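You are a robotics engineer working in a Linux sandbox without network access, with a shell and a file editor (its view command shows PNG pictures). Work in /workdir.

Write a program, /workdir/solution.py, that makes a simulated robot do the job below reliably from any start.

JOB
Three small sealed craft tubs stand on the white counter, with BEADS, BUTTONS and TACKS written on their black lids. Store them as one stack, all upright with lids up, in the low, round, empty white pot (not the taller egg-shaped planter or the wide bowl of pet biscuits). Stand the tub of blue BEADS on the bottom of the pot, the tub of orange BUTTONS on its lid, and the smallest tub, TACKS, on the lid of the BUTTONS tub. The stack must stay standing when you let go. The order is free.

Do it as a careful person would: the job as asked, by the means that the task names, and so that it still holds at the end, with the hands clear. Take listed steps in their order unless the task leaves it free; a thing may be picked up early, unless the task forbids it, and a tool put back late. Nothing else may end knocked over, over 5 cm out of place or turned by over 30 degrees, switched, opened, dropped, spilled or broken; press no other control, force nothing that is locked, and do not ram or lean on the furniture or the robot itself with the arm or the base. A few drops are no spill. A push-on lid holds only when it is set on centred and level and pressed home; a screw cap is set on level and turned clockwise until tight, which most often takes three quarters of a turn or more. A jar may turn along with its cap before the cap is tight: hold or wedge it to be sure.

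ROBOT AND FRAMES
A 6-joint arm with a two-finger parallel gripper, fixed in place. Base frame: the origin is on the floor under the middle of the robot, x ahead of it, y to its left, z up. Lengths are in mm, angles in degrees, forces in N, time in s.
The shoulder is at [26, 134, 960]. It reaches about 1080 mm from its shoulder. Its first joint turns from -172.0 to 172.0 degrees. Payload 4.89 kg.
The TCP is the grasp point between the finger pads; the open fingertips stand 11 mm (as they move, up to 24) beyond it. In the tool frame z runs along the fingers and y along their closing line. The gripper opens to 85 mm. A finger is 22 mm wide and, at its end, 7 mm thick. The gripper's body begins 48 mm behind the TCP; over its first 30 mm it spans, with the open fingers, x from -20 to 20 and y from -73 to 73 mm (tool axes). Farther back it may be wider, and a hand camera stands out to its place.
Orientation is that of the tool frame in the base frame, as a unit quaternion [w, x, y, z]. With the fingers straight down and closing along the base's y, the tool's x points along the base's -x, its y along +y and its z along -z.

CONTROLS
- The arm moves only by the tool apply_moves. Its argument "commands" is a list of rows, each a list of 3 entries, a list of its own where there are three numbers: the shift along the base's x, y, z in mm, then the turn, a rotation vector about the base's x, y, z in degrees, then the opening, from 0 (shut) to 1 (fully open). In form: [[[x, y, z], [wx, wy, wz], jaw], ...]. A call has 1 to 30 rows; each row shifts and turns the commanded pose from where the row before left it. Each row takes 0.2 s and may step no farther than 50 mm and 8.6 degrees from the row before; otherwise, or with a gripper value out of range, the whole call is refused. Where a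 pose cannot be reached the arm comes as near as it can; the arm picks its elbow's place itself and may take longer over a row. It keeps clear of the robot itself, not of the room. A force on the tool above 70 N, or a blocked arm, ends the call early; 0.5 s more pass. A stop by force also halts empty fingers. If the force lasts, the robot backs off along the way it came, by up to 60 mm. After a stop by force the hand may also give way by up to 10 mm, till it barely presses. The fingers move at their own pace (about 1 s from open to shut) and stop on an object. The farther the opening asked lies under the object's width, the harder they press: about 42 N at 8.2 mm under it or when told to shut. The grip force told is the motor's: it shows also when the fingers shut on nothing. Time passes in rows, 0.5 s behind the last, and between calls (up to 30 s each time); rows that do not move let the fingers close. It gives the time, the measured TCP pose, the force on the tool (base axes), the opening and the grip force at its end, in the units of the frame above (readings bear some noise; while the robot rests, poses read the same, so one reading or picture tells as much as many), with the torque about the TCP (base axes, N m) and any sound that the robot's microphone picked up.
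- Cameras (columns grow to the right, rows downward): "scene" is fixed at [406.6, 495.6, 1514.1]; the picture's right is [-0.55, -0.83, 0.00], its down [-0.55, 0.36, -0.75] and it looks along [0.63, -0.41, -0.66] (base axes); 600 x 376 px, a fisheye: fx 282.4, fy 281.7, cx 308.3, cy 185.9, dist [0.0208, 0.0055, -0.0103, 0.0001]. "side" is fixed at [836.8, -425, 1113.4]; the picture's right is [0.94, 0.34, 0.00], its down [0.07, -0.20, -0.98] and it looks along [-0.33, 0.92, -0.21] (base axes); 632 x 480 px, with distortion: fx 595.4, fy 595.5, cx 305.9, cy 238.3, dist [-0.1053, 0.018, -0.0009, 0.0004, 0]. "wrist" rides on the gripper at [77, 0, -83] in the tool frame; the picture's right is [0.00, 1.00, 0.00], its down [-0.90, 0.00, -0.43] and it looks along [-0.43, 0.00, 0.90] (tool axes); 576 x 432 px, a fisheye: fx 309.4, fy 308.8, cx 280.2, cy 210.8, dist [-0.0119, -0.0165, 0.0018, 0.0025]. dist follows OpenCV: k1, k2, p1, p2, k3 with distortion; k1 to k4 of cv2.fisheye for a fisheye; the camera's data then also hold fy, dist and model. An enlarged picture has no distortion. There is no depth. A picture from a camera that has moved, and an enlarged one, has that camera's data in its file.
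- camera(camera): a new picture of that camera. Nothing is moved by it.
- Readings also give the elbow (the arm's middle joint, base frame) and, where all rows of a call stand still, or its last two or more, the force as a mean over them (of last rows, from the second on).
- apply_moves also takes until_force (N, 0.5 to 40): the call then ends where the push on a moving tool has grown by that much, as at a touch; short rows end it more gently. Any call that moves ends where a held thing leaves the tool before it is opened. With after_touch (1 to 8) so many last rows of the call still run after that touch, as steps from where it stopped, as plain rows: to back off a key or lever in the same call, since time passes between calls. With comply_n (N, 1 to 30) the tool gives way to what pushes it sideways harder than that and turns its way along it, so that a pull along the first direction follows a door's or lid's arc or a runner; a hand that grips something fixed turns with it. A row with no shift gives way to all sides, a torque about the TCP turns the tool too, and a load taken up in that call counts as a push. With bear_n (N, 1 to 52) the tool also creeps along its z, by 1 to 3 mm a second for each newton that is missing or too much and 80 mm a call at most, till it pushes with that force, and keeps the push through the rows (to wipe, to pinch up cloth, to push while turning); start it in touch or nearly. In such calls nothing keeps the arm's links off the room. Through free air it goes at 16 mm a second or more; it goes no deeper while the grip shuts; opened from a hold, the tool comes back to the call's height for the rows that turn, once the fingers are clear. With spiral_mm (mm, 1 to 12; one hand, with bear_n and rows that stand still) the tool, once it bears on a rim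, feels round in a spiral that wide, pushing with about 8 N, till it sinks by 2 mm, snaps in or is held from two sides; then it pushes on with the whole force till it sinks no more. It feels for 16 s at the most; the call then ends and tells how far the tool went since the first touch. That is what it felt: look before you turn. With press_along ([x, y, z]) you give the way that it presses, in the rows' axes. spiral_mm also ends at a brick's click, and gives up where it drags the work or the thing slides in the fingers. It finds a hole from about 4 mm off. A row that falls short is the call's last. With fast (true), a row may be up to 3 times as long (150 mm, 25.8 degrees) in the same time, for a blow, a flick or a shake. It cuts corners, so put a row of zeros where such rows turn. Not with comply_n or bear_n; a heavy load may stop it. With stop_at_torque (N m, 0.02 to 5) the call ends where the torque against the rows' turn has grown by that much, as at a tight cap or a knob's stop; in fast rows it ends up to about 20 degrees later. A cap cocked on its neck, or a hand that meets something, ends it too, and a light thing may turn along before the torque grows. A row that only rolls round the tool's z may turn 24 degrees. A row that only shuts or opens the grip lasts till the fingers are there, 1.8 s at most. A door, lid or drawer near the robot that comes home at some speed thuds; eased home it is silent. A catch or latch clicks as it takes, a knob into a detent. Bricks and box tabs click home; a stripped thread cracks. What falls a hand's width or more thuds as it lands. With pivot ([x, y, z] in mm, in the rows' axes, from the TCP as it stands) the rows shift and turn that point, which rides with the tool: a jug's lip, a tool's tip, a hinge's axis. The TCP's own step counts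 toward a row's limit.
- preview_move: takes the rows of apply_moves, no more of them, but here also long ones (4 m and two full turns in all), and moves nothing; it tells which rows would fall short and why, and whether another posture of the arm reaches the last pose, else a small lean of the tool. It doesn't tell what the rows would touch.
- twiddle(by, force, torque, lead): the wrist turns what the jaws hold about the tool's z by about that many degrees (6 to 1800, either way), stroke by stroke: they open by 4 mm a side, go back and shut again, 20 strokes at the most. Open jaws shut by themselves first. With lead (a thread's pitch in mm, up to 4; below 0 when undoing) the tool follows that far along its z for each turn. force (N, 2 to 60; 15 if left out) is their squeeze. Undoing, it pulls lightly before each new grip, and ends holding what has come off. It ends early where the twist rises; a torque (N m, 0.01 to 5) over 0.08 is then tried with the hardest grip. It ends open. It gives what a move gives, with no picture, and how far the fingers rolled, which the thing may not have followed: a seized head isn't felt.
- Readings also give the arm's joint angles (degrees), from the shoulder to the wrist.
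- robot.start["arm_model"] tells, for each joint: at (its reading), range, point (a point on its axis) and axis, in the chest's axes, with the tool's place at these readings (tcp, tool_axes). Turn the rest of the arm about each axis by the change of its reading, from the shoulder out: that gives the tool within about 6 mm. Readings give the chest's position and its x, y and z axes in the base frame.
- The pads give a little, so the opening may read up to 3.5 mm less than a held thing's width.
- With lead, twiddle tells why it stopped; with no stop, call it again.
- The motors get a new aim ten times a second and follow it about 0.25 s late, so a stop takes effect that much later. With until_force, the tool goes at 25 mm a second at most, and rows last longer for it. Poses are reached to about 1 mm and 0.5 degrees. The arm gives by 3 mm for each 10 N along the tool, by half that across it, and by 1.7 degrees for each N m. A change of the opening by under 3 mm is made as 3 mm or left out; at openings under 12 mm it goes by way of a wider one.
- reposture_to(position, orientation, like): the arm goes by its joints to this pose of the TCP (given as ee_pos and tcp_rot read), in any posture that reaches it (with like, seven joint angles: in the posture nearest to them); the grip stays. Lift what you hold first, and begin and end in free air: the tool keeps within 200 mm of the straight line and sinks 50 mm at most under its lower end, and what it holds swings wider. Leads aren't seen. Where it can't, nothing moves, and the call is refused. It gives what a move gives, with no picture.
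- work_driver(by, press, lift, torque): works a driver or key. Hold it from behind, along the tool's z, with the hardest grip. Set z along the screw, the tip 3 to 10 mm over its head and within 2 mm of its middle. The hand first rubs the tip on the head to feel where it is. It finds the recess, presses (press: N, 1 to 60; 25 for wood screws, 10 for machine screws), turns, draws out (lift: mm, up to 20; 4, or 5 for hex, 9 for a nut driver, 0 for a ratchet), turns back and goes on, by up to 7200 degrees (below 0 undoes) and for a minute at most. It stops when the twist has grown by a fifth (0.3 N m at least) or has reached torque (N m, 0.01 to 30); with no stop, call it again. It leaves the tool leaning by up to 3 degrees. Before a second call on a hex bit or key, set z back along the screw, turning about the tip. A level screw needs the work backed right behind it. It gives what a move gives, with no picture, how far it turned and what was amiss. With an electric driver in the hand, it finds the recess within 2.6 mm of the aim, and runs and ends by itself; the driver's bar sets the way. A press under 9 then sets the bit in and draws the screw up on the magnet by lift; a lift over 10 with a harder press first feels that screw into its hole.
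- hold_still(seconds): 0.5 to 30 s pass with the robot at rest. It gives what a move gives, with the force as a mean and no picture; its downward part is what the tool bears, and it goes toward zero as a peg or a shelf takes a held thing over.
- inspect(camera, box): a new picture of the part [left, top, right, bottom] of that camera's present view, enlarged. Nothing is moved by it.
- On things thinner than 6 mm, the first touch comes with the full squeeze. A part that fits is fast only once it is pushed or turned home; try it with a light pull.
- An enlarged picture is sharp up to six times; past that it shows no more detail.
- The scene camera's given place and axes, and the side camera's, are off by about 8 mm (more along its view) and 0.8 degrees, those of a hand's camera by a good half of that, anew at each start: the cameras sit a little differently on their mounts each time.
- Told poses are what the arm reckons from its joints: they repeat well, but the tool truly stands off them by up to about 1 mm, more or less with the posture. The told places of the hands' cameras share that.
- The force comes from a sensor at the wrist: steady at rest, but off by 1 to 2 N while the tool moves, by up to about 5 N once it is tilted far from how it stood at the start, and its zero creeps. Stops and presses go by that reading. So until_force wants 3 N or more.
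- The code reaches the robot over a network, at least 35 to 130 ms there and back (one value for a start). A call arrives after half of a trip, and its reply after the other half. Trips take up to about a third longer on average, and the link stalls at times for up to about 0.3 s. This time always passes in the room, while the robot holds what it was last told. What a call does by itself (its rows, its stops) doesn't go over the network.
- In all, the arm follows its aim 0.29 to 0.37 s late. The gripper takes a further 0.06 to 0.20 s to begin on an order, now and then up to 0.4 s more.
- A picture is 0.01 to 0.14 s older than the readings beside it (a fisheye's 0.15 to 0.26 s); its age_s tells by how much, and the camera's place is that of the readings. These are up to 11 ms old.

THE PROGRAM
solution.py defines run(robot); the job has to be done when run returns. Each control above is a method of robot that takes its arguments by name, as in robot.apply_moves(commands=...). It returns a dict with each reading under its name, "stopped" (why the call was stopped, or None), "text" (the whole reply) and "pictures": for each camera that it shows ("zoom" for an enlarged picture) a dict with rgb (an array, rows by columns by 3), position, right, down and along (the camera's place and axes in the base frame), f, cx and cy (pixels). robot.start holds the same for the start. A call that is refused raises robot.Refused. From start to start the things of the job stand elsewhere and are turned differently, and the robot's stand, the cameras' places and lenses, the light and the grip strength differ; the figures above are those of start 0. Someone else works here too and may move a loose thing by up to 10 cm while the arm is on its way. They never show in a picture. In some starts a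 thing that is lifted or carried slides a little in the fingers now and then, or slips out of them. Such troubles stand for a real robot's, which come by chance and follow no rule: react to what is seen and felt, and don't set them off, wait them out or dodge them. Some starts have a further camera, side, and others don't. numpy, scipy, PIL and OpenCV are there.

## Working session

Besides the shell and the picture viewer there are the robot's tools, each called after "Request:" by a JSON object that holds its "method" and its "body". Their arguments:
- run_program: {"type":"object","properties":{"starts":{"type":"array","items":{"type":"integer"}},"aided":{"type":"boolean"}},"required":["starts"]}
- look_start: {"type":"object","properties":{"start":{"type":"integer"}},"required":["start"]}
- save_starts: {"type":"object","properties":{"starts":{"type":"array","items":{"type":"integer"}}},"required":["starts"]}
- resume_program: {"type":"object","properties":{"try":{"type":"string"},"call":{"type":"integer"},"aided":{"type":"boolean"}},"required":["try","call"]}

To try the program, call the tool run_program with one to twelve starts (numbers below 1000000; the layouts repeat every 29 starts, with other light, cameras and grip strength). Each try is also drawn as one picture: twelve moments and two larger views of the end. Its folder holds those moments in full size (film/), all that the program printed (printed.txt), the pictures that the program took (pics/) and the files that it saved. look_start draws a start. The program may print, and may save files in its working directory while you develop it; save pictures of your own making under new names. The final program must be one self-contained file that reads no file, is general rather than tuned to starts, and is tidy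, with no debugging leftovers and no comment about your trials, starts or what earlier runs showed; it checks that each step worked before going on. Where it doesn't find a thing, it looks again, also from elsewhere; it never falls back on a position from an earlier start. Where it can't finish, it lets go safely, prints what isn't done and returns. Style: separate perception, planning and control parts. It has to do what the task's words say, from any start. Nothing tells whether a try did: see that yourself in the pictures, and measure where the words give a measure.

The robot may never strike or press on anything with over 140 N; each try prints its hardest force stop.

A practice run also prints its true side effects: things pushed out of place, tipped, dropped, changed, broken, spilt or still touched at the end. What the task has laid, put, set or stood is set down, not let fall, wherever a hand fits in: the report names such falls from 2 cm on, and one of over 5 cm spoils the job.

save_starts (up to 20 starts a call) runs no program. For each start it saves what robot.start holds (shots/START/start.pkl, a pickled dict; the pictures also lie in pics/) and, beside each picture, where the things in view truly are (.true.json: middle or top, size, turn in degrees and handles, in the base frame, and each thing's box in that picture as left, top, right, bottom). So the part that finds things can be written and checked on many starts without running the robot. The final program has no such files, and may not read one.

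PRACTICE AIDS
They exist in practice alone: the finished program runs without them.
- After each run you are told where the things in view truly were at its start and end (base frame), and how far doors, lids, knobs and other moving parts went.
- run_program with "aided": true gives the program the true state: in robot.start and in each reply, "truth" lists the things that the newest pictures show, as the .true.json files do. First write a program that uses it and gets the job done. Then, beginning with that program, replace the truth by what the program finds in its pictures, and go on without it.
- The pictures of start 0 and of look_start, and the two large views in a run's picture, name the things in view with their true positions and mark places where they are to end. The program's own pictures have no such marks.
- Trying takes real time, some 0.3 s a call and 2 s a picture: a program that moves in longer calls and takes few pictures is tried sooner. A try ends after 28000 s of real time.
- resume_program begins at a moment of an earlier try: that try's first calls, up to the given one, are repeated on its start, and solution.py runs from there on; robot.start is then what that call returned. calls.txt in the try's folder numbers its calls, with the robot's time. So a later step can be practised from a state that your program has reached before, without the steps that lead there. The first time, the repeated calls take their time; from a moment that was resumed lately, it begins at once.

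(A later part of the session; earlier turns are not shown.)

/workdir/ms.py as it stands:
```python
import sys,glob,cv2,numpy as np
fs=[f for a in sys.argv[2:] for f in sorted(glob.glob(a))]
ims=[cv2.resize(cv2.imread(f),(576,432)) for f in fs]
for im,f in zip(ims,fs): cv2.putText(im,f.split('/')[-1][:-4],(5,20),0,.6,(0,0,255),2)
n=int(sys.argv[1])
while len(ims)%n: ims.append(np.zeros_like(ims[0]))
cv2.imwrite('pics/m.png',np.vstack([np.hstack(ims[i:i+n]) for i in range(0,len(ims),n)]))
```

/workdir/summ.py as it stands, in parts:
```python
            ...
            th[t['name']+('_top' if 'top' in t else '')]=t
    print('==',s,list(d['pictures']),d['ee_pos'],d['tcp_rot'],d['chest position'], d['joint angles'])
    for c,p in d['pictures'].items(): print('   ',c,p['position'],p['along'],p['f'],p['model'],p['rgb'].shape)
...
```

View /workdir/pics/a.png

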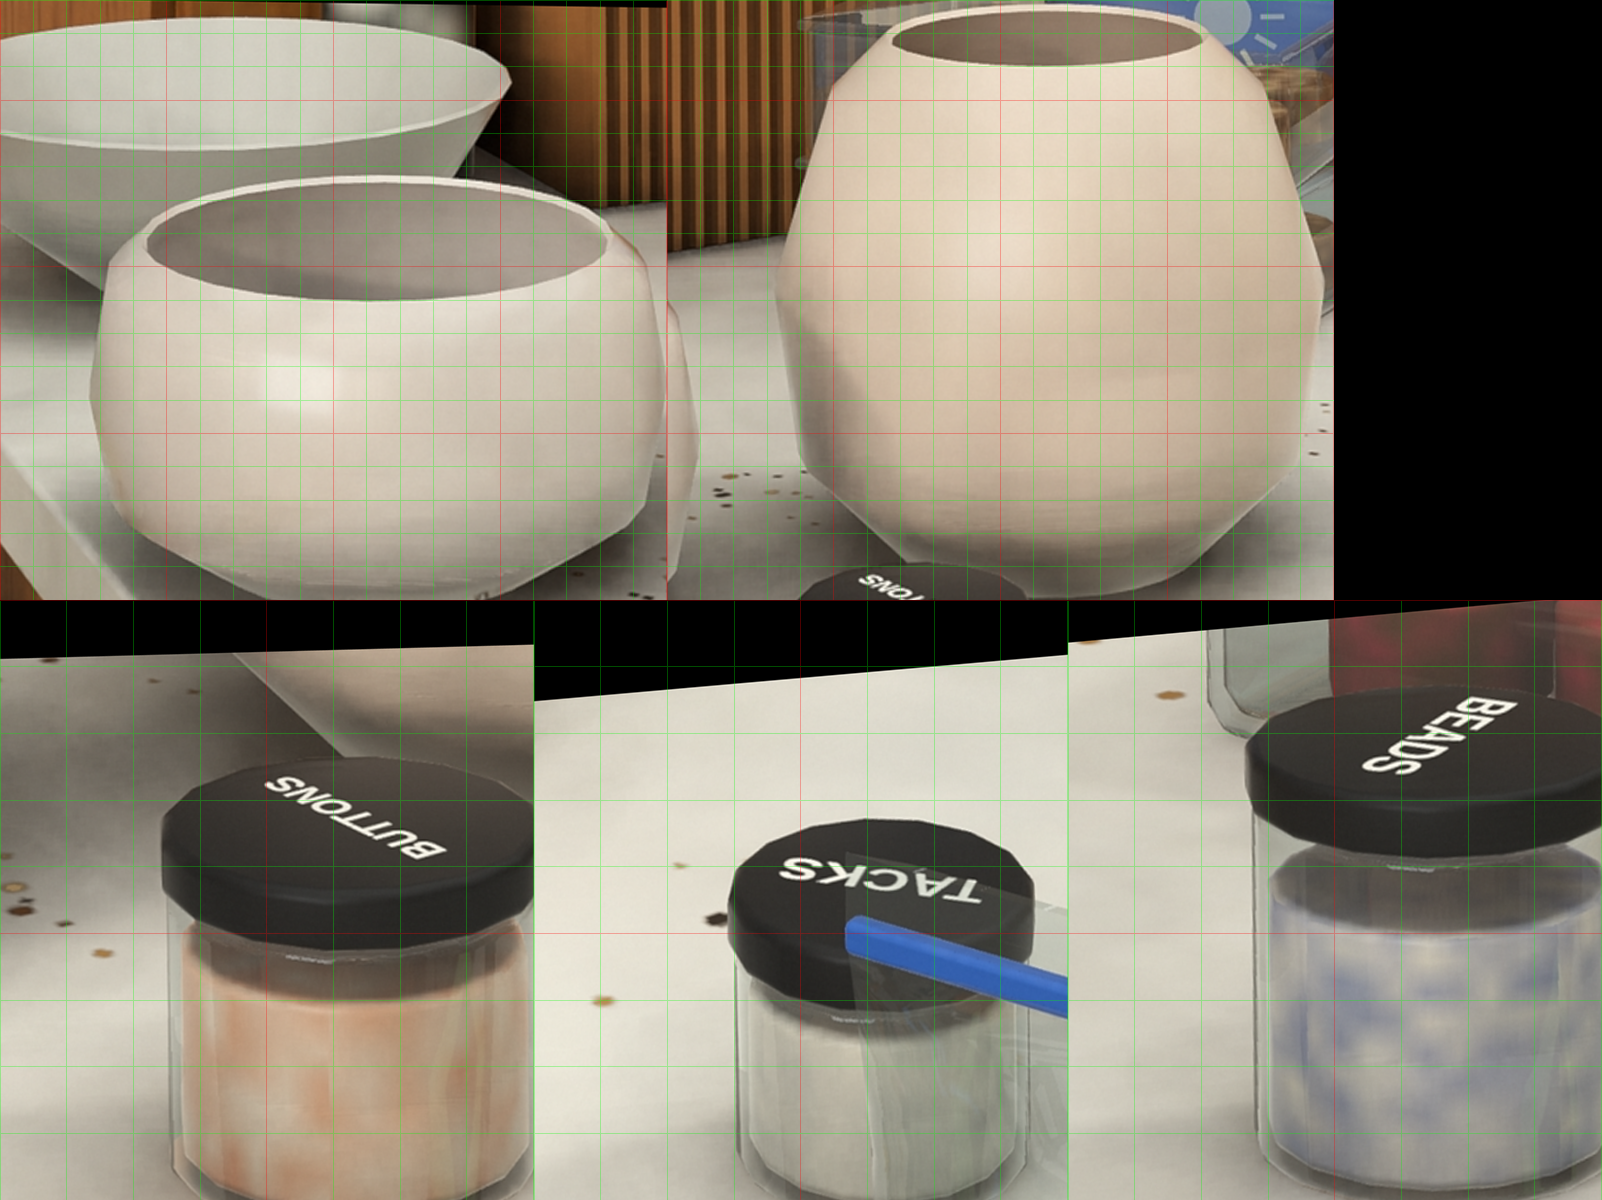

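View /workdir/pics/b.png

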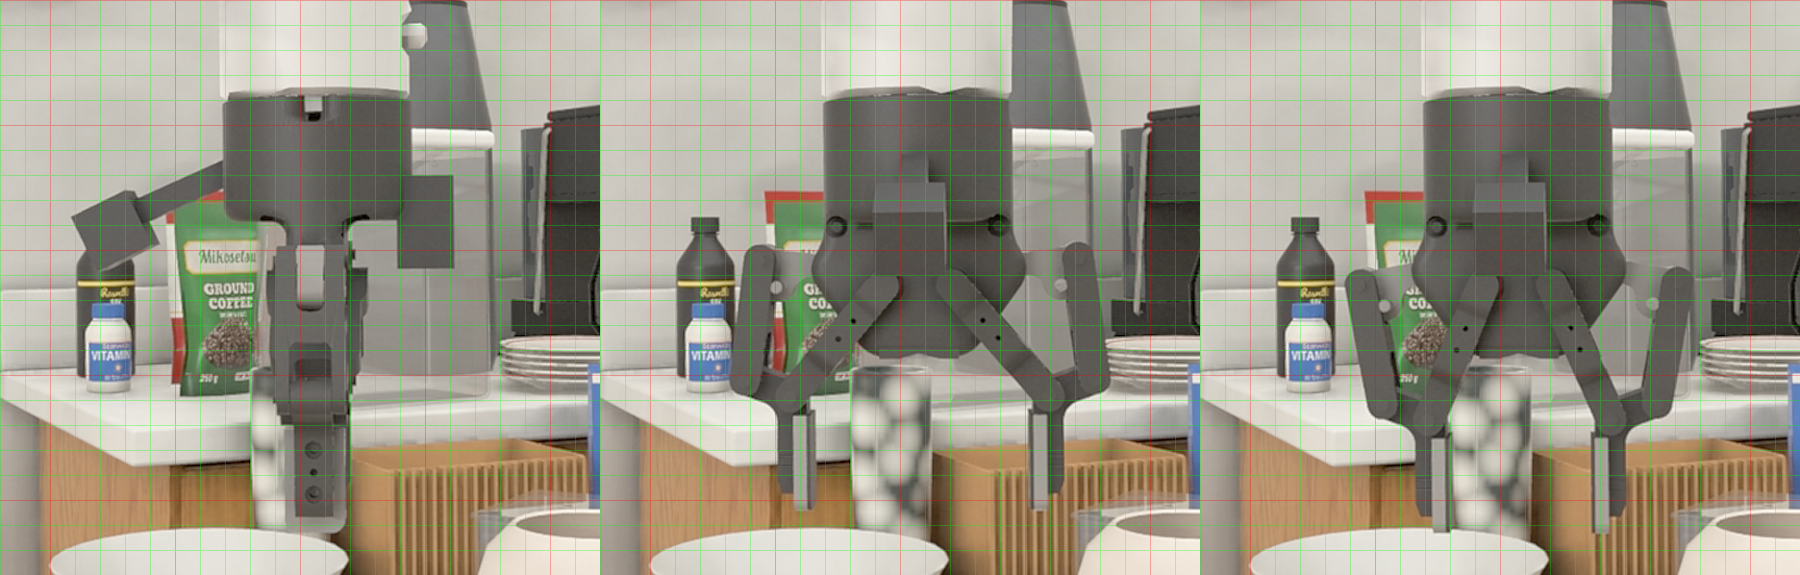

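```bash
cd /workdir
mkdir -p parts; cat > parts/00_head.py <<'E'
"""Stack the BEADS, BUTTONS and TACKS tubs in the low white pot.

Lengths are in mm and angles in degrees, in the robot's base frame.  A hand pose is the array
[x, y, z, heading, tilt]: the fingers always close along a level line, the hand camera faces
`heading`, and the fingers point `tilt` degrees from straight down towards that heading.
"""
from dataclasses import dataclass, field

import cv2
import numpy as np
from scipy import ndimage
from scipy.optimize import least_squares
from scipy.spatial import cKDTree
from scipy.spatial.transform import Rotation

UP = np.array([0.0, 0.0, 1.0])
FULL_OPEN = 85.0


def unit(v):
    return v / np.maximum(np.linalg.norm(v, axis=-1, keepdims=True), 1e-9)


def wrap(angle):
    return (angle + 180.0) % 360.0 - 180.0


def direction(heading):
    a = np.radians(heading)
    return np.stack([np.cos(a), np.sin(a), np.zeros_like(a)], -1)


def bearing(v):
    return np.degrees(np.arctan2(v[..., 1], v[..., 0]))


def tool_axes(pose):
    """Rotation matrices (columns: the tool's x, y, z) of one or many hand poses."""
    pose = np.asarray(pose, float)
    ahead, tilt = direction(pose[..., 3]), np.radians(pose[..., 4:5])
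    z = ahead * np.sin(tilt) - UP * np.cos(tilt)
    y = np.cross(UP, ahead)
    return np.stack([np.cross(y, z), y, z], -1)


def shifted(pose, shift):
    return np.asarray(pose, float) + np.r_[shift, 0.0, 0.0]


def lathe(centre, profile, spacing=5.0):
    """Points on the surface made by turning a (radius, height) outline about the vertical."""
    rings = []
    for a, b in zip(profile[:-1], profile[1:]):
        steps = int(np.hypot(a[0] - b[0], a[1] - b[1]) / spacing) + 2
        for radius, height in np.linspace(a, b, steps):
            turns = np.linspace(0, 360, int(2 * np.pi * radius / spacing) + 1, endpoint=False)
            rings.append(radius * direction(turns) + height * UP)
    return np.vstack(rings) + centre

E
cat > parts/30_plan.py <<'E'

# --------------------------------------------------------------------------------------------
# Planning
# --------------------------------------------------------------------------------------------

def ball_row(a, b, radius, count):
    return np.c_[np.linspace(a, b, count), np.full(count, float(radius))]


def fingertip_reach(opening):
    """How far the fingertips stand beyond the TCP."""
    return float(np.interp(opening, [0, 30, 44, 55, 70, 85], [24, 23.5, 22, 20, 16, 11]))


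def hand_balls(opening):
    """The hand as balls (x, y, z, radius) in the tool frame."""
    half, tip = opening / 2, fingertip_reach(opening)
    rows = [ball_row([0, 0, -122], [0, 0, -245], 43, 6),            # coupling and last joint
            ball_row([0, -18, -72], [0, 18, -72], 25, 3),           # palm
            ball_row([45, 0, -122], [68, 0, -110], 12, 3),          # camera bracket
            ball_row([79, -5, -101], [79, 5, -101], 20, 2),         # camera
            ball_row([-45, 0, -97], [-45, 0, -112], 18, 2)]         # plug box
    for side in (-1, 1):
        for x in (-5, 5):
            rows.append(ball_row([x, side * (half + 5), tip - 6],
                                 [x, side * (half + 7), tip - 42], 7, 6))
        for x in (-9, 0, 9):
            rows.append(ball_row([x, side * (half + 16), tip - 50],
                                 [x, side * (half + 26), tip - 52], 7, 2))
            rows.append(ball_row([x, side * (half + 27), tip - 60],
                                 [x, side * 62, tip - 102], 7, 6))
    return np.vstack(rows)


class Kinematics:
    """Closed-form reach and link places of the arm, sized from its model."""

    def __init__(self, start):
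        model = start["arm_model"]
        points = np.array(model["point"]) + start["chest position"]
        tcp = np.array(model["tcp"]) + start["chest position"]
        side, along_tool = np.array(model["axis"][1]), np.array(model["axis"][6])

        def span(a, b):
            return np.linalg.norm((b - a) - ((b - a) @ side) * side)

        self.base = points[0]
        self.upper_arm, self.forearm = span(points[1], points[3]), span(points[3], points[4])
        self.offset = (points[5] - points[0]) @ side
        self.tool_length = (tcp - points[5]) @ along_tool
        self.wrist_link = np.linalg.norm(tcp - self.tool_length * along_tool - points[5])

    def azimuth(self, point):
        return bearing(np.asarray(point)[..., :2] - self.base[:2])

    def joints(self, poses):
        """Places of the wrist's three joints and the elbow, and the reach that is to spare."""
        axes = tool_axes(poses)
        third = poses[..., :3] - self.tool_length * axes[..., 2]
        radius = np.linalg.norm((third - self.base)[..., :2], axis=-1)
        swing = self.azimuth(third) - np.degrees(np.arcsin(np.clip(self.offset / radius, -1, 1)))
        side = np.cross(UP, direction(swing))
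        back = unit(np.cross(side, axes[..., 2]))
        second = third + self.wrist_link * back
        first = second - self.offset * side
        out = first - self.base
        length = np.linalg.norm(out, axis=-1, keepdims=True)
        along = (self.upper_arm ** 2 - self.forearm ** 2 + length ** 2) / (2 * length)
        rise = np.sqrt(np.maximum(self.upper_arm ** 2 - along ** 2, 0))
        elbow = self.base + along * unit(out) + rise * np.cross(unit(out), side)
        spare = self.upper_arm + self.forearm - 5 - length[..., 0]
        roll = np.degrees(np.arctan2((axes[..., 0] * side).sum(-1), (axes[..., 0] * back).sum(-1)))
        spare = np.where(np.abs(roll) < 160, spare, -1e3)
        return third, second, first, elbow, spare

    def reachable(self, poses):
        return self.joints(np.asarray(poses, float))[-1] >= 0

    def drawn_in(self, poses):
        """The poses, each moved towards the robot as far as it takes to be in reach."""
        poses = np.array(poses, float)
        for _ in range(8):
            lack = np.clip(-self.joints(poses)[-1], 0, 100)
            lack = np.where(lack > 0, lack + 0.5, 0)
            poses[..., :3] -= lack[..., None] * direction(self.azimuth(poses))
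        return poses

    def arm_balls(self, poses):
        third, second, first, elbow, _ = self.joints(poses)
        beyond = first + 0.12 * (first - second)
        links = [(third, second, 4), (second, beyond, 6), (first, elbow, 12)]
        centres = np.concatenate([np.linspace(a, b, n, axis=-2) for a, b, n in links], -2)
        return centres, np.full(centres.shape[-2], 50.0)


class Space:
    """Distances between the robot and a cloud of obstacle points over the counter."""

    def __init__(self, kinematics, points, counter):
        self.kinematics, self.counter = kinematics, counter
        self.tree = cKDTree(points)

    def clearance(self, poses, opening, load=None):
        """Least gap at each pose; `load` holds the balls of a carried thing."""
        poses = np.atleast_2d(np.asarray(poses, float))
        balls = hand_balls(opening)
        hand_count = len(balls)
        if load is not None:
            balls = np.vstack([balls, load])
        hand = np.einsum("nij,mj->nmi", tool_axes(poses), balls[:, :3]) + poses[:, None, :3]
        arm, arm_radii = self.kinematics.arm_balls(poses)
        gaps = self.tree.query(np.concatenate([hand, arm], 1), distance_upper_bound=110)[0]
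        gaps = np.minimum(gaps, 110) - np.r_[balls[:, 3], arm_radii]
        over_counter = hand[:, :hand_count, 2] - balls[:hand_count, 3] - self.counter
        return np.minimum(gaps.min(1), 3 * over_counter.min(1))


def between(a, b, step=12.0):
    """Poses from a to b, about `step` mm of hand travel apart."""
    length = max(np.linalg.norm(b[:3] - a[:3]), 2.5 * np.abs(b[3:] - a[3:]).max())
    return np.linspace(a, b, int(length / step) + 2)


def raised(kinematics, pose, height):
    """The way up from a pose to a height, bending towards the robot where reach ends."""
    top = shifted(pose, [0, 0, max(height - pose[2], 0)])
    return kinematics.drawn_in(between(pose, top))


def plan_route(space, start, goal, opening, load=None, margin=25.0):
    """The lowest up-across-down way that keeps the margin, else the one with most room."""
    kinematics = space.kinematics
    needed = min(margin, space.clearance([start, goal], opening, load).min() - 1)
    best, best_gap = None, -np.inf
    for height in [None, *np.arange(max(start[2], goal[2]), space.counter + 480, 25)]:
        if height is None:
            way = kinematics.drawn_in(between(start, goal))
            across = way[1:-1] if len(way) > 2 else way
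        else:
            up, down = raised(kinematics, start, height), raised(kinematics, goal, height)
            across = kinematics.drawn_in(between(up[-1], down[-1]))
            way = np.vstack([up, across, down[::-1]])
        if not kinematics.reachable(way[1:]).all():
            continue
        gap = min(space.clearance(way, opening, load).min() - needed,
                  space.clearance(across, opening, load).min() - margin)
        if gap >= 0:
            return way
        if gap > best_gap + 1:
            best, best_gap = way, gap
    if best is None or space.clearance(best, opening, load).min() < min(needed, 2):
        return None
    return best

E
cat > parts/50_ctrl.py <<'E'

# --------------------------------------------------------------------------------------------
# Control
# --------------------------------------------------------------------------------------------

class Trouble(Exception):
    """A step did not go as planned."""


class Arm:
    """Moves, grips and takes pictures; keeps the latest readings."""

    def __init__(self, robot):
        self.robot, self.state = robot, robot.start
        self.kinematics = Kinematics(robot.start)
        self.asked_opening = FULL_OPEN

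    @property
    def position(self):
        return np.array(self.state["ee_pos"], float)

    @property
    def axes(self):
        w, x, y, z = self.state["tcp_rot"]
        return Rotation.from_quat([x, y, z, w]).as_matrix()

    @property
    def pose(self):
        axes, azimuth = self.axes, self.kinematics.azimuth(self.position)
        heading = azimuth + wrap(bearing(axes[:, 1]) - 90 - azimuth)
        tilt = np.degrees(np.arctan2(axes[:, 2] @ direction(heading), -axes[2, 2]))
        return np.r_[self.position, heading, tilt]

    @property
    def opening(self):
        return self.state["width"]

    def _row(self, shift=(0, 0, 0), turn=(0, 0, 0)):
        return [[float(v) for v in shift], [float(v) for v in turn],
                float(np.clip(self.asked_opening / FULL_OPEN, 0, 1))]

    def _send(self, rows, **options):
        for first in range(0, len(rows), 30):
            self.state = self.robot.apply_moves(commands=rows[first:first + 30], **options)
            if self.state["stopped"]:
                return self.state["stopped"]
        return None

    def follow(self, way, step=30.0, **options):
        """Runs along the poses, easing in and out.  Returns why it stopped early, or None."""
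        way = np.vstack([self.pose, way])
        legs = np.diff(way, axis=0)
        lengths = np.maximum(np.linalg.norm(legs[:, :3], axis=1) / step,
                             np.linalg.norm(legs[:, 3:], axis=1) / 7.0)
        run = np.r_[0, np.cumsum(lengths + 1e-6)]
        count = int(np.ceil(run[-1]))
        shares = np.r_[0.4, np.ones(count - 1), 0.6] if count > 1 else np.ones(1)
        marks = np.cumsum(shares) / shares.sum() * run[-1]
        poses = np.stack([np.interp(marks, run, way[:, k]) for k in range(5)], 1)
        rows, position, axes = [], self.position, self.axes
        for pose, next_axes in zip(poses, tool_axes(poses)):
            turn = Rotation.from_matrix(next_axes @ axes.T).as_rotvec(degrees=True)
            parts = int(np.linalg.norm(turn) / 8.5) + 1
            rows += [self._row((pose[:3] - position) / parts, turn / parts)] * parts
            position, axes = pose[:3], next_axes
        return self._send(rows, **options)

    def set_opening(self, opening):
        self.asked_opening = opening
        self._send([self._row()])
        self._send([self._row()])

    def rest(self):
        self.state = self.robot.hold_still(seconds=0.5)

    def picture(self):
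        self.rest()
        return self.robot.camera(camera="wrist")

E
cat > parts/90_aided.py <<'E'
import pickle
POT=[(42,0),(77,22),(86,46),(81,82),(72.5,92),(69,92),(76,80)]
PLANTER=[(45,0),(75,25),(82,73),(65,135),(48,150)]
ROLL=[(78,0),(78,8),(62,8),(62,288),(12,288),(12,360)]
SZ={'bead pot':(29,60),'button pot':(29,50),'tack pot':(23,40)}
def run(robot):
    arm=Arm(robot); K=arm.kinematics; log=[]; T={}
    def note(r):
        for t in r.get('truth',[]):
            if 'centre' in t: T[t['name']]=t
    note(robot.start)
    def look(tag):
        r=arm.picture(); note(r)
        log.append(dict(tag=tag,pic=r['pictures']['wrist'],p=arm.position,R=arm.axes,width=arm.opening,truth=r['truth'],clock=arm.state['clock']))
    def c(n): return np.array(T[n]['centre'])
    def anchor(p):
        ref={'round planter':((689,478),-45),'key fob':((757,85),-65),'bag of glass beads':((884,14),-25)}
        for k,(q,y) in ref.items():
            if k in T:
                R=Rotation.from_euler('z',T[k]['yaw']-y,degrees=True)
                return np.r_[(R.apply(np.r_[np.array(p)-q,0])+c(k))[:2],770]
    def space(skip):
        P=[lathe(np.r_[c('glazed pot')[:2],770],POT),lathe(anchor((689,478)),PLANTER),lathe(anchor((1089,226)),ROLL)]
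        a,b=anchor((884+54,14-25)),anchor((884-54,14+25))
        P+=[lathe(p,[(30,0),(30,40),(4,100)]) for p in np.linspace(a,b,8)]
        for n,(r,h) in SZ.items():
            if n not in skip: P.append(lathe(c(n)-[0,0,h/2],[(r,0),(r,h),(0,h)]))
        return Space(K,np.vstack(P),770)
    def say(tag,n):
        t=T[n]; print(f"{arm.state['clock']:6.1f} {tag:10s} w={arm.opening} gf={arm.state['gripper_force']} F={arm.state['ft_force']} pose={np.round(arm.pose,1)} tub={t['centre']} yaw={t['yaw']} tilt={t['tilt']} inhand={np.round(arm.axes.T@(c(n)-arm.position),1)}",arm.state['stopped'] or '', arm.state.get('sound',''))
    def go(S,goal,load=None,op=85):
        way=plan_route(S,arm.pose,goal,op,load)
        if way is None: raise Trouble('no route')
        s=arm.follow(way)
        if s: print('STOPPED',s)
    def sv(az,r,t,dh=0): return np.r_[K.base[:2]+r*direction(az)[:2],1200,az+dh,t]
    arm.follow([shifted(arm.pose,[0,0,1200-arm.pose[2]])])
    for az in (np.clip(K.azimuth(arm.position),-25,25),):
        arm.follow([sv(az,560,15)]); look('first')
    if 'bead pot' not in T or 'glazed pot' not in T: arm.follow([sv(15,560,15)]); look('first')
    mid=np.mean([K.azimuth(c(n)) for n in ['bead pot','button pot','tack pot','glazed pot'] if n in T])
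    for d in (-27,-9,9,27): arm.follow([sv(mid+d,540,10)]); look('survey')
    for d in (18,6,-6,-18): arm.follow([sv(mid+d,740,0)]); look('survey')
    try:
      below=None
      for n,(r,h) in SZ.items():
        for attempt in range(4):
            S=space([n]); top=c(n)+[0,0,h/2]
            if T[n]['tilt']>10: raise Trouble('fallen')
            az=K.azimuth(top); dz=2 if n=='bead pot' else -6
            cand=np.array([[*top[:2],top[2]+dz,az+dh,t] for dh in range(-150,151,10) for t in range(-48,49,3)])
            cand=cand[K.reachable(cand)]
            gap=np.minimum(S.clearance(cand,80),S.clearance(K.drawn_in(cand+[0,0,50,0,0]),85))
            sc=np.minimum(gap,25)-.3*np.abs(cand[:,4])-.02*np.abs(cand[:,3]-az)
            g=cand[sc.argmax()]; print(n,'grasp',np.round(g,1),'gap',gap[sc.argmax()])
            hov=K.drawn_in(shifted(g,[0,0,100]))
            go(space([]),hov); look('hover '+n); say('hover',n)
            if np.linalg.norm(c(n)+[0,0,h/2]-top)>2: print('MOVED'); continue
            arm.follow([K.drawn_in(shifted(g,[0,0,40]))]); look('near '+n); say('near',n)
            if np.linalg.norm(c(n)+[0,0,h/2]-top)>2: print('MOVED'); continue
            s=arm.follow([g],step=10,until_force=8); look('around '+n); say('around',n)
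            arm.set_opening(0); look('gripped '+n); say('gripped',n)
            arm.follow(raised(K,arm.pose,g[2]+30),step=15); look('lifted '+n); say('lifted',n)
            if arm.opening<30: print('LOST'); arm.set_opening(85); continue
            load=np.c_[(arm.axes.T@(np.array([[0,0,0],[0,0,-10],[0,0,10]])+c(n)-arm.position).T).T,[r+5]*3]
            def target():
                base=np.r_[c('glazed pot')[:2],775] if below is None else c(below)+[0,0,SZ[below][1]/2]
                t=0 if (n=='bead pot' and abs(g[4])>10) else g[4]
                return np.r_[base+[0,0,h+dz],K.azimuth(base),t]
            S=space([n]); p=target()
            if p[4]!=g[4]: print('needs regrasp'); 
            v=shifted(p,70*direction(p[3])); v[2]=max(p[2]+50,862+h+35)
            go(S,K.drawn_in(v),load,55); look('aim '+n); say('aim',n)
            if arm.opening<30: print('LOST'); arm.set_opening(85); look('lost'); say('lost',n); continue
            p=target(); S=space([n]); v=shifted(p,[0,0,0]); v[2]=max(p[2]+25,862+h+15)
            arm.follow([v],step=20); look('above '+n); say('above',n)
            if arm.opening<30: print('LOST'); arm.set_opening(85); look('lost'); say('lost',n); continue
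            if p[4]!=g[4]: raise Trouble('regrasp')
            arm.follow([shifted(p,[0,0,15])],step=10,until_force=4); look('low '+n); say('low',n)
            arm.follow([shifted(p,[0,0,-5])],step=1,until_force=3); say('touch',n); arm.rest(); say('rest',n)
            arm.set_opening(arm.opening+9); look('open '+n); say('open',n)
            arm.follow([shifted(arm.pose,[0,0,40])],step=10); arm.set_opening(85)
            arm.follow([shifted(arm.pose,[0,0,60])]); look('placed '+n); say('placed',n)
            below=n; break
    except Trouble as e: print('TROUBLE',e)
    pickle.dump(log,open('log.pkl','wb'))
E
cat parts/00_head.py parts/30_plan.py parts/50_ctrl.py parts/90_aided.py > solution.py; python3 - <<'E'
import pickle, numpy as np
from solution import *
for s in (0,3,8):
    d=pickle.load(open(f'shots/{s}/start.pkl','rb')); K=Kinematics(d); print(vars(K)); print([np.round(x,1) for x in K.joints(np.r_[d['ee_pos'],0,0])], d['elbow'])
E
```

```text
{'base': array([6.010e+01, 2.000e-01, 9.601e+02]), 'upper_arm': np.float64(424.98035551722506), 'forearm': np.float64(392.0222666917156), 'offset': np.float64(134.03163), 'tool_length': np.float64(242.05596), 'wrist_link': np.float64(100.05714441981765)}
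[array([ 391. ,  222.4, 1295.6]), array([ 294. ,  197.8, 1295.6]), array([ 327. ,   67.9, 1295.6]), array([ -46. ,  -26.7, 1370.8]), np.float64(378.0)] [-48.2, -20.0, 1371.1]
{'base': array([ 5.980e+01, -1.000e-01,  9.598e+02]), 'upper_arm': np.float64(425.0304365177004), 'forearm': np.float64(391.98945134753274), 'offset': np.float64(134.02525999999997), 'tool_length': np.float64(242.0829999999999), 'wrist_link': np.float64(100.05260344022615)}
[array([ 243.9,  551.9, 1322.6]), array([ 191.2,  466.8, 1322.6]), array([ 305.2,  396.3, 1322.6]), array([ 100.9,   66.3, 1377.6]), np.float64(221.3)] [94.8, 70.0, 1378.0]
{'base': array([ 60.,   0., 960.]), 'upper_arm': np.float64(425.01364736907317), 'forearm': np.float64(391.9920152074324), 'offset': np.float64(134.03514), 'tool_length': np.float64(242.02215), 'wrist_link': np.float64(100.03265385919516)}
[array([ 450.7, -327.6, 1334.8]), array([ 393.6, -245.4, 1334.8]), array([ 283.5, -321.9, 1334.8]), array([  61.8,   -2.6, 1385. ]), np.float64(269.7)] [68.0, 0.9, 1385.0]
```

Request:
{"method": "run_program", "body": {"starts": [0,1,2], "aided": true}}

```text
start 0: the program ran to its end; ended at 168 s after 139 calls; force stops 0; side effects: none; picture: runs/005_start0/film.png
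truly, at the start (base frame, mm): bead pot middle [801.0, 503.0, 800.0], turned -114.0 degrees; glazed pot top [456.0, 436.0, 775.0], turned -145.0 degrees; button pot middle [626.0, 360.0, 795.0], turned 142.0 degrees; tack pot middle [747.0, 232.0, 790.0], turned 172.0 degrees; glazed pot middle [456.0, 436.0, 816.0], turned -145.0 degrees; key fob middle [686.0, 156.0, 776.0], turned -65.0 degrees; yellow basket middle [453.0, 269.0, 657.0], turned -57.0 degrees; litter bin lid middle [455.0, 279.0, 615.0], turned to -0.0 degrees (shut 0.0, open 80.0)
truly, at the end (base frame, mm): bead pot middle [455.0, 435.0, 805.0], turned -100.0 degrees; button pot middle [455.0, 435.0, 860.0], turned 157.0 degrees; tack pot middle [455.0, 434.0, 905.0], turned -160.0 degrees; glazed pot middle [456.0, 436.0, 816.0], turned -145.0 degrees; round planter middle [619.0, 548.0, 845.0], turned -45.0 degrees; pet biscuit middle [301.0, 661.0, 780.0], turned -45.0 degrees; speckled bowl middle [276.0, 686.0, 809.0], turned -45.0 degrees; pet biscuit middle [250.0, 661.0, 780.0], turned -135.0 degrees; pet biscuit middle [276.0, 686.0, 780.0], turned -45.0 degrees; pet biscuit middle [301.0, 711.0, 780.0], turned 45.0 degrees; yellow basket middle [453.0, 269.0, 657.0], turned -57.0 degrees; cookie middle [512.0, 805.0, 839.0], turned -45.0 degrees; pet biscuit middle [250.0, 711.0, 780.0], turned 135.0 degrees; cookie middle [572.0, 795.0, 839.0], turned 55.0 degrees; cookie box lid middle [576.0, 822.0, 877.0], turned to -0.0 degrees (shut 0.0, open 110.0); litter bin lid middle [455.0, 279.0, 615.0], turned to -0.0 degrees (shut 0.0, open 80.0)
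truly, parts that move: litter bin lid turns from 0 (shut) to 80 (open) degrees: -0 at the start, -0 to -0 on the way, -0 at the end; cookie box lid turns from 0 (shut) to 110 (open) degrees: -0 at the start, -0 to -0 on the way, -0 at the end; remote down button slides from 0 (shut) to 3 (open) mm: -0 at the start, -0 to -0 on the way, -0 at the end
0.3, -0.4] pose=[4.551e+02 4.348e+02 9.792e+02 4.820e+01 3.000e-01] tub=[455.0, 435.0, 860.0] yaw=157.0 tilt=0 inhand=[  0.5   0.2 119.2]  
tack pot grasp [747.  232.  804.   18.6   0. ] gap 31.642645784321317
 129.7 hover      w=85.1 gf=0.1 F=[-0.7, -0.3, 0.3] pose=[ 7.478e+02  2.323e+02  9.039e+02  1.840e+01 -2.000e-01] tub=[747.0, 232.0, 790.0] yaw=172.0 tilt=0 inhand=[  0.4  -0.3 113.9]  
 132.2 near       w=85.1 gf=0.0 F=[-0.7, -0.1, 0.5] pose=[7.466e+02 2.319e+02 8.439e+02 1.890e+01 1.000e-01] tub=[747.0, 232.0, 790.0] yaw=172.0 tilt=0 inhand=[-0.4  0.3 53.9]  
 135.6 around     w=85.1 gf=0.0 F=[-0.6, -0.3, 0.6] pose=[ 7.474e+02  2.320e+02  8.043e+02  1.890e+01 -2.000e-01] tub=[747.0, 232.0, 790.0] yaw=172.0 tilt=0 inhand=[ 0.3  0.1 14.3]  
 140.1 gripped    w=45.1 gf=40.2 F=[-0.5, 0.1, 0.5] pose=[ 7.474e+02  2.321e+02  8.044e+02  1.860e+01 -2.000e-01] tub=[747.0, 232.0, 790.0] yaw=172.0 tilt=0 inhand=[ 0.4 -0.  14.4]  
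 142.5 lifted     w=45.1 gf=40.0 F=[-0.5, -0.2, -0.5] pose=[ 7.472e+02  2.320e+02  8.338e+02  1.860e+01 -2.000e-01] tub=[747.0, 232.0, 819.0] yaw=172.0 tilt=0 inhand=[ 0.1  0.  14.8]  
 147.3 aim        w=45.1 gf=40.5 F=[0.0, -0.7, -0.1] pose=[501.7 486.2 968.8  47.5   0. ] tub=[501.0, 486.0, 954.0] yaw=-159.0 tilt=0 inhand=[ 0.6  0.4 14.8]  
 150.2 above      w=45.1 gf=40.5 F=[-0.2, 0.2, -0.4] pose=[454.7 436.  944.3  47.5   0. ] tub=[454.0, 436.0, 930.0] yaw=-159.0 tilt=0 inhand=[ 0.5  0.6 14.3]  
 152.6 low        w=45.1 gf=40.8 F=[-0.6, -0.3, 0.1] pose=[ 4.554e+02  4.350e+02  9.337e+02  4.820e+01 -1.000e-01] tub=[455.0, 435.0, 919.0] yaw=-159.0 tilt=0 inhand=[ 0.2  0.2 14.7]  
 156.9 touch      w=45.1 gf=40.2 F=[-0.3, -0.1, 1.4] pose=[ 4.556e+02  4.340e+02  9.194e+02  4.760e+01 -2.000e-01] tub=[455.0, 435.0, 919.0] yaw=-159.0 tilt=0 inhand=[-0.3  1.1  0.4] stopped in row 18: the force on the tool changed by as much as was asked; the commanded pose now lies on the row's line, as far along as the tool got 
 157.9 rest       w=45.1 gf=40.4 F=[-0.2, -0.3, 0.9] pose=[ 4.556e+02  4.340e+02  9.194e+02  4.760e+01 -2.000e-01] tub=[455.0, 435.0, 919.0] yaw=-159.0 tilt=0 inhand=[-0.3  1.1  0.4]  
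 161.1 open       w=54.1 gf=0.0 F=[-0.6, -0.4, 0.4] pose=[ 4.556e+02  4.340e+02  9.194e+02  4.760e+01 -2.000e-01] tub=[455.0, 434.0, 905.0] yaw=-160.0 tilt=0 inhand=[ 0.4  0.4 14.4]  
 167.8 placed     w=84.8 gf=0.0 F=[-0.3, -0.4, 0.1] pose=[ 455.5  433.9 1019.    47.6    0. ] tub=[455.0, 434.0, 905.0] yaw=-160.0 tilt=0 inhand=[  0.4   0.2 114. ]

start 1: the program ran to its end; ended at 174 s after 139 calls; force stops 0; side effects: none; picture: runs/005_start1/film.png
truly, at the start (base frame, mm): bead pot middle [844.0, 231.0, 800.0], turned -67.0 degrees; glazed pot top [548.0, 435.0, 775.0], turned -45.0 degrees; button pot middle [788.0, 367.0, 795.0], turned -48.0 degrees; tack pot middle [899.0, 442.0, 790.0], turned 172.0 degrees; key fob middle [792.0, 121.0, 776.0], turned -65.0 degrees; glazed pot middle [548.0, 435.0, 816.0], turned -45.0 degrees
truly, at the end (base frame, mm): bead pot middle [549.0, 435.0, 805.0], turned -36.0 degrees; button pot middle [548.0, 435.0, 860.0], turned 17.0 degrees; tack pot middle [548.0, 435.0, 905.0], turned -174.0 degrees; glazed pot middle [548.0, 435.0, 816.0], turned -45.0 degrees; round planter middle [725.0, 513.0, 845.0], turned -45.0 degrees; pet biscuit middle [407.0, 625.0, 780.0], turned -45.0 degrees; speckled bowl middle [382.0, 651.0, 809.0], turned -45.0 degrees; pet biscuit middle [356.0, 625.0, 780.0], turned -135.0 degrees; pet biscuit middle [382.0, 651.0, 780.0], turned -45.0 degrees; pet biscuit middle [407.0, 676.0, 780.0], turned 45.0 degrees; cookie middle [617.0, 770.0, 839.0], turned -45.0 degrees; pet biscuit middle [356.0, 676.0, 780.0], turned 135.0 degrees; cookie middle [678.0, 760.0, 839.0], turned 55.0 degrees; cookie box lid middle [682.0, 787.0, 877.0], turned to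 -0.0 degrees (shut 0.0, open 110.0); cookie middle [738.0, 751.0, 839.0], turned 155.0 degrees; cookie box middle [682.0, 789.0, 849.0], turned -9.0 degrees
truly, parts that move: cookie box lid turns from 0 (shut) to 110 (open) degrees: -0 at the start, -0 to -0 on the way, -0 at the end; litter bin lid turns from 0 (shut) to 80 (open) degrees: -0 at the start, -0 to -0 on the way, -0 at the end
1.5 open       w=66.5 gf=0.1 F=[0.0, -0.7, 1.2] pose=[ 5.484e+02  4.350e+02  8.794e+02  4.190e+01 -1.000e-01] tub=[548.0, 435.0, 860.0] yaw=17.0 tilt=0 inhand=[ 0.3  0.2 19.4]  
 128.7 placed     w=85.2 gf=0.0 F=[-0.4, -0.3, -0.4] pose=[ 5.487e+02  4.350e+02  9.790e+02  4.190e+01 -1.000e-01] tub=[548.0, 435.0, 860.0] yaw=17.0 tilt=0 inhand=[  0.4   0.2 119. ]  
tack pot grasp [899.  442.  804.   27.8   9. ] gap 41.306635197384665
 134.2 hover      w=85.2 gf=0.1 F=[-0.4, 0.3, 1.3] pose=[891.6 437.9 904.2  27.5   8.8] tub=[899.0, 442.0, 790.0] yaw=172.0 tilt=0 inhand=[  9.    1.  114.2]  
 137.0 near       w=85.2 gf=0.1 F=[-0.3, -0.3, 0.8] pose=[899.2 442.5 843.9  27.9   9. ] tub=[899.0, 442.0, 790.0] yaw=172.0 tilt=0 inhand=[ 8.8 -0.4 53.2]  
 140.7 around     w=85.2 gf=0.0 F=[-0.1, 0.0, 1.4] pose=[899.  442.2 804.2  27.9   9. ] tub=[899.0, 442.0, 790.0] yaw=172.0 tilt=0 inhand=[ 2.3 -0.2 14. ]  
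 145.3 gripped    w=43.5 gf=31.5 F=[-0.1, 0.1, 1.2] pose=[899.  442.2 804.2  27.9   9. ] tub=[899.0, 442.0, 790.0] yaw=172.0 tilt=0 inhand=[ 2.3 -0.2 14. ]  
 147.9 lifted     w=43.5 gf=31.7 F=[0.0, -0.5, -0.7] pose=[899.4 442.2 833.8  27.9   9. ] tub=[899.0, 442.0, 820.0] yaw=172.0 tilt=0 inhand=[ 2.6  0.  13.6]  
 153.7 aim        w=43.5 gf=31.5 F=[-0.1, -0.4, 0.2] pose=[599.7 481.1 968.9  41.8   9.3] tub=[600.0, 481.0, 948.0] yaw=-174.0 tilt=0 inhand=[ 3.2 -0.3 20.7]  
 156.7 above      w=43.5 gf=31.4 F=[0.0, -0.5, -0.2] pose=[548.2 435.2 944.5  41.7   8.9] tub=[548.0, 435.0, 923.0] yaw=-174.0 tilt=0 inhand=[ 3.6 -0.  21.2]  
 159.3 low        w=43.5 gf=31.5 F=[0.1, -0.2, 0.1] pose=[547.7 435.2 933.8  41.6   9.2] tub=[548.0, 435.0, 913.0] yaw=-174.0 tilt=0 inhand=[ 3.3 -0.3 20.5]  
 162.3 touch      w=43.5 gf=31.5 F=[-0.1, -0.9, 1.1] pose=[547.9 435.3 926.4  41.7   8.9] tub=[548.0, 435.0, 913.0] yaw=-174.0 tilt=0 inhand=[ 2.2 -0.3 13.2] stopped in row 11: the force on the tool changed by as much as was asked; the commanded pose now lies on the row's line, as far along as the tool got 
 163.4 rest       w=43.5 gf=30.9 F=[-0.3, -1.0, 0.8] pose=[548.  435.3 926.4  41.7   8.8] tub=[548.0, 435.0, 913.0] yaw=-174.0 tilt=0 inhand=[ 2.2 -0.2 13.2]  
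 166.7 open       w=52.5 gf=0.0 F=[-0.2, -1.0, 0.9] pose=[548.  435.3 926.4  41.7   8.8] tub=[548.0, 435.0, 905.0] yaw=-174.0 tilt=0 inhand=[ 3.5 -0.3 21.1]  
 173.8 placed     w=85.2 gf=0.0 F=[-0.3, -0.1, 0.2] pose=[ 547.7  435.1 1026.4   41.7    8.8] tub=[548.0, 435.0, 905.0] yaw=-174.0 tilt=0 inhand=[ 18.3  -0.5 120. ]

start 2: the program ran to its end; ended at 72 s after 59 calls; force stops 0; side effects: pot beads blue is still touched; picture: runs/005_start2/film.png
truly, at the start (base frame, mm): bead pot middle [767.0, 329.0, 800.0], turned -160.0 degrees; glazed pot top [519.0, 361.0, 775.0], turned -60.0 degrees; button pot middle [677.0, 214.0, 795.0], turned 14.0 degrees; tack pot middle [993.0, 105.0, 790.0], turned -27.0 degrees; key fob middle [757.0, 85.0, 776.0], turned -65.0 degrees; bag of glass beads middle [884.0, 14.0, 820.0], turned -25.0 degrees
truly, at the end (base frame, mm): bead pot middle [513.0, 358.0, 906.0], turned 135.0 degrees; glazed pot top [519.0, 361.0, 775.0], turned -60.0 degrees; button pot middle [677.0, 214.0, 795.0], turned 14.0 degrees; tack pot middle [993.0, 105.0, 790.0], turned -27.0 degrees; glazed pot middle [519.0, 361.0, 816.0], turned -60.0 degrees; round planter middle [689.0, 477.0, 845.0], turned -45.0 degrees; pet biscuit middle [372.0, 590.0, 780.0], turned -45.0 degrees; yellow basket middle [523.0, 198.0, 657.0], turned -57.0 degrees; speckled bowl middle [346.0, 615.0, 809.0], turned -45.0 degrees; pet biscuit middle [321.0, 590.0, 780.0], turned -135.0 degrees; pet biscuit middle [346.0, 615.0, 780.0], turned -45.0 degrees; pet biscuit middle [372.0, 641.0, 780.0], turned 45.0 degrees; litter bin lid middle [526.0, 208.0, 615.0], turned to -0.0 degrees (shut 0.0, open 80.0); pet biscuit middle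 [321.0, 641.0, 780.0], turned 135.0 degrees; cookie middle [582.0, 734.0, 839.0], turned -45.0 degrees; cookie middle [642.0, 724.0, 839.0], turned 55.0 degrees
truly, parts that move: cookie box lid turns from 0 (shut) to 110 (open) degrees: -0 at the start, -0 to -0 on the way, -0 at the end; litter bin lid turns from 0 (shut) to 80 (open) degrees: -0 at the start, -0 to -0 on the way, -0 at the end; cookie box lid turns from 0 (shut) to 110 (open) degrees: -0 at the start, -0 to -0 on the way, -0 at the end; cookie box lid turns from 0 (shut) to 110 (open) degrees: -0 at the start, -0 to -0 on the way, -0 at the end
bead pot grasp [767. 329. 832.  -5.   0.] gap 28.11331756389363
  41.6 hover      w=85.2 gf=0.2 F=[0.0, 0.1, -0.1] pose=[ 7.665e+02  3.281e+02  9.315e+02 -4.900e+00 -1.000e-01] tub=[767.0, 329.0, 800.0] yaw=-160.0 tilt=0 inhand=[ -0.7   0.4 131.5]  
  44.1 near       w=85.2 gf=0.0 F=[-0.1, 0.7, 0.3] pose=[ 7.673e+02  3.293e+02  8.716e+02 -5.400e+00 -1.000e-01] tub=[685.0, 359.0, 800.0] yaw=-163.0 tilt=0 inhand=[84.6 21.6 71.9]  
MOVED
bead pot grasp [685.  359.  832.   99.9  12. ] gap 22.003699331476202
  50.9 hover      w=85.2 gf=0.0 F=[0.2, 0.0, 0.5] pose=[684.9 359.2 931.8  99.8  11.8] tub=[685.0, 359.0, 800.0] yaw=-163.0 tilt=0 inhand=[ 27.1   0.6 129. ]  
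  53.4 near       w=85.2 gf=0.0 F=[0.3, 0.1, 0.6] pose=[684.4 359.2 872.6  99.9  12.2] tub=[685.0, 359.0, 800.0] yaw=-163.0 tilt=0 inhand=[15.7 -0.7 70.9]  
  57.0 around     w=85.2 gf=0.1 F=[0.1, 0.2, 0.8] pose=[685.  358.9 832.2  99.8  11.8] tub=[685.0, 359.0, 800.0] yaw=-163.0 tilt=0 inhand=[ 6.5 -0.  31.5]  
  61.3 gripped    w=57.6 gf=24.5 F=[-0.3, 0.0, 1.2] pose=[685.  358.9 832.3  99.8  11.8] tub=[685.0, 359.0, 800.0] yaw=-163.0 tilt=0 inhand=[ 6.5 -0.1 31.6]  
  63.8 lifted     w=57.6 gf=24.9 F=[-0.8, 0.2, -1.0] pose=[684.6 358.9 861.5  99.8  11.8] tub=[685.0, 359.0, 829.0] yaw=-163.0 tilt=0 inhand=[ 6.6 -0.3 31.8]  
needs regrasp
  68.8 aim        w=57.6 gf=24.9 F=[-0.1, 0.3, -0.8] pose=[5.744e+02 4.043e+02 9.569e+02 3.850e+01 1.000e-01] tub=[569.0, 400.0, 925.0] yaw=136.0 tilt=12 inhand=[ 7.  -0.  31.9]  
  71.7 above      w=57.6 gf=23.9 F=[0.2, 0.3, -1.0] pose=[ 5.191e+02  3.618e+02  9.368e+02  3.810e+01 -2.000e-01] tub=[513.0, 358.0, 906.0] yaw=135.0 tilt=12 inhand=[ 7.   0.7 30.8]  
TROUBLE regrasp
```

```bash
cd /workdir; cat > ml.py <<'E'
import sys,pickle,cv2,numpy as np
# ml.py rundir ncols scale idx...
log=pickle.load(open(sys.argv[1]+'/log.pkl','rb')); n=int(sys.argv[2]); sc=float(sys.argv[3])
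idx=[int(a) for a in sys.argv[4:]] or range(len(log))
ims=[]
for i in idx:
    im=cv2.resize(log[i]['pic']['rgb'][:,:,::-1].copy(),None,fx=sc,fy=sc,interpolation=cv2.INTER_AREA); cv2.putText(im,f"{i} {log[i]['tag']}",(5,20),0,.6,(0,0,255),2); ims.append(im)
while len(ims)%n: ims.append(np.zeros_like(ims[0]))
cv2.imwrite('pics/m.png',np.vstack([np.hstack(ims[i:i+n]) for i in range(0,len(ims),n)]))
E
python3 ml.py runs/005_start1 4 0.8 9 10 11 13 14 15 16 18 24 25 26 28 33 34 35 38; cut -c1-200 runs/005_start1/printed.txt | grep -E "gripped|lifted|aim|above|low|touch|rest|open" | sed 's/pose=\[[^]]*\]//' | cut -c1-130
```

```text
  48.4 gripped    w=57.5 gf=31.2 F=[-0.1, -0.3, 0.5]  tub=[844.0, 231.0, 800.0] yaw=-67.0 tilt=0 inhand=[-0.1 -0.3 32.3]  
  51.0 lifted     w=57.5 gf=31.1 F=[0.3, -0.2, -1.1]  tub=[844.0, 231.0, 829.0] yaw=-67.0 tilt=0 inhand=[-0.4 -0.7 32.4]  
  57.2 aim        w=56.8 gf=29.0 F=[0.3, 0.0, -0.3]  tub=[600.0, 481.0, 925.0] yaw=-36.0 tilt=0 inhand=[ 0.3  0.  32.2]  
  60.2 above      w=56.8 gf=28.9 F=[0.8, 0.1, -0.3]  tub=[548.0, 436.0, 904.0] yaw=-36.0 tilt=0 inhand=[-0.3  0.1 33.1]  
  65.7 low        w=56.8 gf=28.0 F=[0.6, -0.4, -0.5]  tub=[549.0, 435.0, 819.0] yaw=-36.0 tilt=0 inhand=[-0.2 -0.  33.1]  
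  70.1 touch      w=56.8 gf=28.6 F=[-0.4, -0.3, 1.0]  tub=[549.0, 435.0, 819.0] yaw=-36.0 tilt=0 inhand=[-0.5 -0.2 18.6] stopped i
  71.2 rest       w=56.8 gf=28.8 F=[-0.3, -0.3, 0.7]  tub=[549.0, 435.0, 819.0] yaw=-36.0 tilt=0 inhand=[-0.4 -0.1 18.6]  
  74.5 open       w=65.5 gf=0.1 F=[0.1, 0.0, 0.7]  tub=[549.0, 435.0, 805.0] yaw=-36.0 tilt=0 inhand=[-0.4 -0.1 32.6]  
  97.7 gripped    w=57.5 gf=31.5 F=[-0.1, -0.3, 1.1]  tub=[788.0, 367.0, 795.0] yaw=-48.0 tilt=0 inhand=[ 0.3  0.4 19. ]  
 100.5 lifted     w=57.5 gf=31.4 F=[0.4, -0.5, -0.4]  tub=[788.0, 367.0, 825.0] yaw=-48.0 tilt=0 inhand=[ 0.1  0.4 18.6]  
 106.2 aim        w=57.5 gf=30.8 F=[-0.4, 0.0, -0.4]  tub=[601.0, 482.0, 928.0] yaw=17.0 tilt=1 inhand=[-0.  -0.1 18.9]  
 109.2 above      w=57.5 gf=31.2 F=[0.0, -0.2, -1.0]  tub=[549.0, 435.0, 908.0] yaw=17.0 tilt=1 inhand=[ 0.1  0.  18.8]  
 112.6 low        w=57.5 gf=31.2 F=[0.4, -0.3, -0.2]  tub=[549.0, 435.0, 875.0] yaw=17.0 tilt=0 inhand=[ 0.2  0.2 19.5]  
 117.2 touch      w=57.5 gf=32.0 F=[0.1, -0.2, 1.6]  tub=[549.0, 435.0, 875.0] yaw=17.0 tilt=0 inhand=[-0.5 -0.4  4.4] stopped in 
 118.3 rest       w=57.5 gf=31.7 F=[0.1, -0.3, 1.3]  tub=[549.0, 435.0, 875.0] yaw=17.0 tilt=0 inhand=[-0.5 -0.4  4.4]  
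 121.5 open       w=66.5 gf=0.1 F=[0.0, -0.7, 1.2]  tub=[548.0, 435.0, 860.0] yaw=17.0 tilt=0 inhand=[ 0.3  0.2 19.4]  
 145.3 gripped    w=43.5 gf=31.5 F=[-0.1, 0.1, 1.2]  tub=[899.0, 442.0, 790.0] yaw=172.0 tilt=0 inhand=[ 2.3 -0.2 14. ]  
 147.9 lifted     w=43.5 gf=31.7 F=[0.0, -0.5, -0.7]  tub=[899.0, 442.0, 820.0] yaw=172.0 tilt=0 inhand=[ 2.6  0.  13.6]  
 153.7 aim        w=43.5 gf=31.5 F=[-0.1, -0.4, 0.2]  tub=[600.0, 481.0, 948.0] yaw=-174.0 tilt=0 inhand=[ 3.2 -0.3 20.7]  
 156.7 above      w=43.5 gf=31.4 F=[0.0, -0.5, -0.2]  tub=[548.0, 435.0, 923.0] yaw=-174.0 tilt=0 inhand=[ 3.6 -0.  21.2]  
 159.3 low        w=43.5 gf=31.5 F=[0.1, -0.2, 0.1]  tub=[548.0, 435.0, 913.0] yaw=-174.0 tilt=0 inhand=[ 3.3 -0.3 20.5]  
 162.3 touch      w=43.5 gf=31.5 F=[-0.1, -0.9, 1.1]  tub=[548.0, 435.0, 913.0] yaw=-174.0 tilt=0 inhand=[ 2.2 -0.3 13.2] stopped 
 163.4 rest       w=43.5 gf=30.9 F=[-0.3, -1.0, 0.8]  tub=[548.0, 435.0, 913.0] yaw=-174.0 tilt=0 inhand=[ 2.2 -0.2 13.2]  
 166.7 open       w=52.5 gf=0.0 F=[-0.2, -1.0, 0.9]  tub=[548.0, 435.0, 905.0] yaw=-174.0 tilt=0 inhand=[ 3.5 -0.3 21.1]  
```

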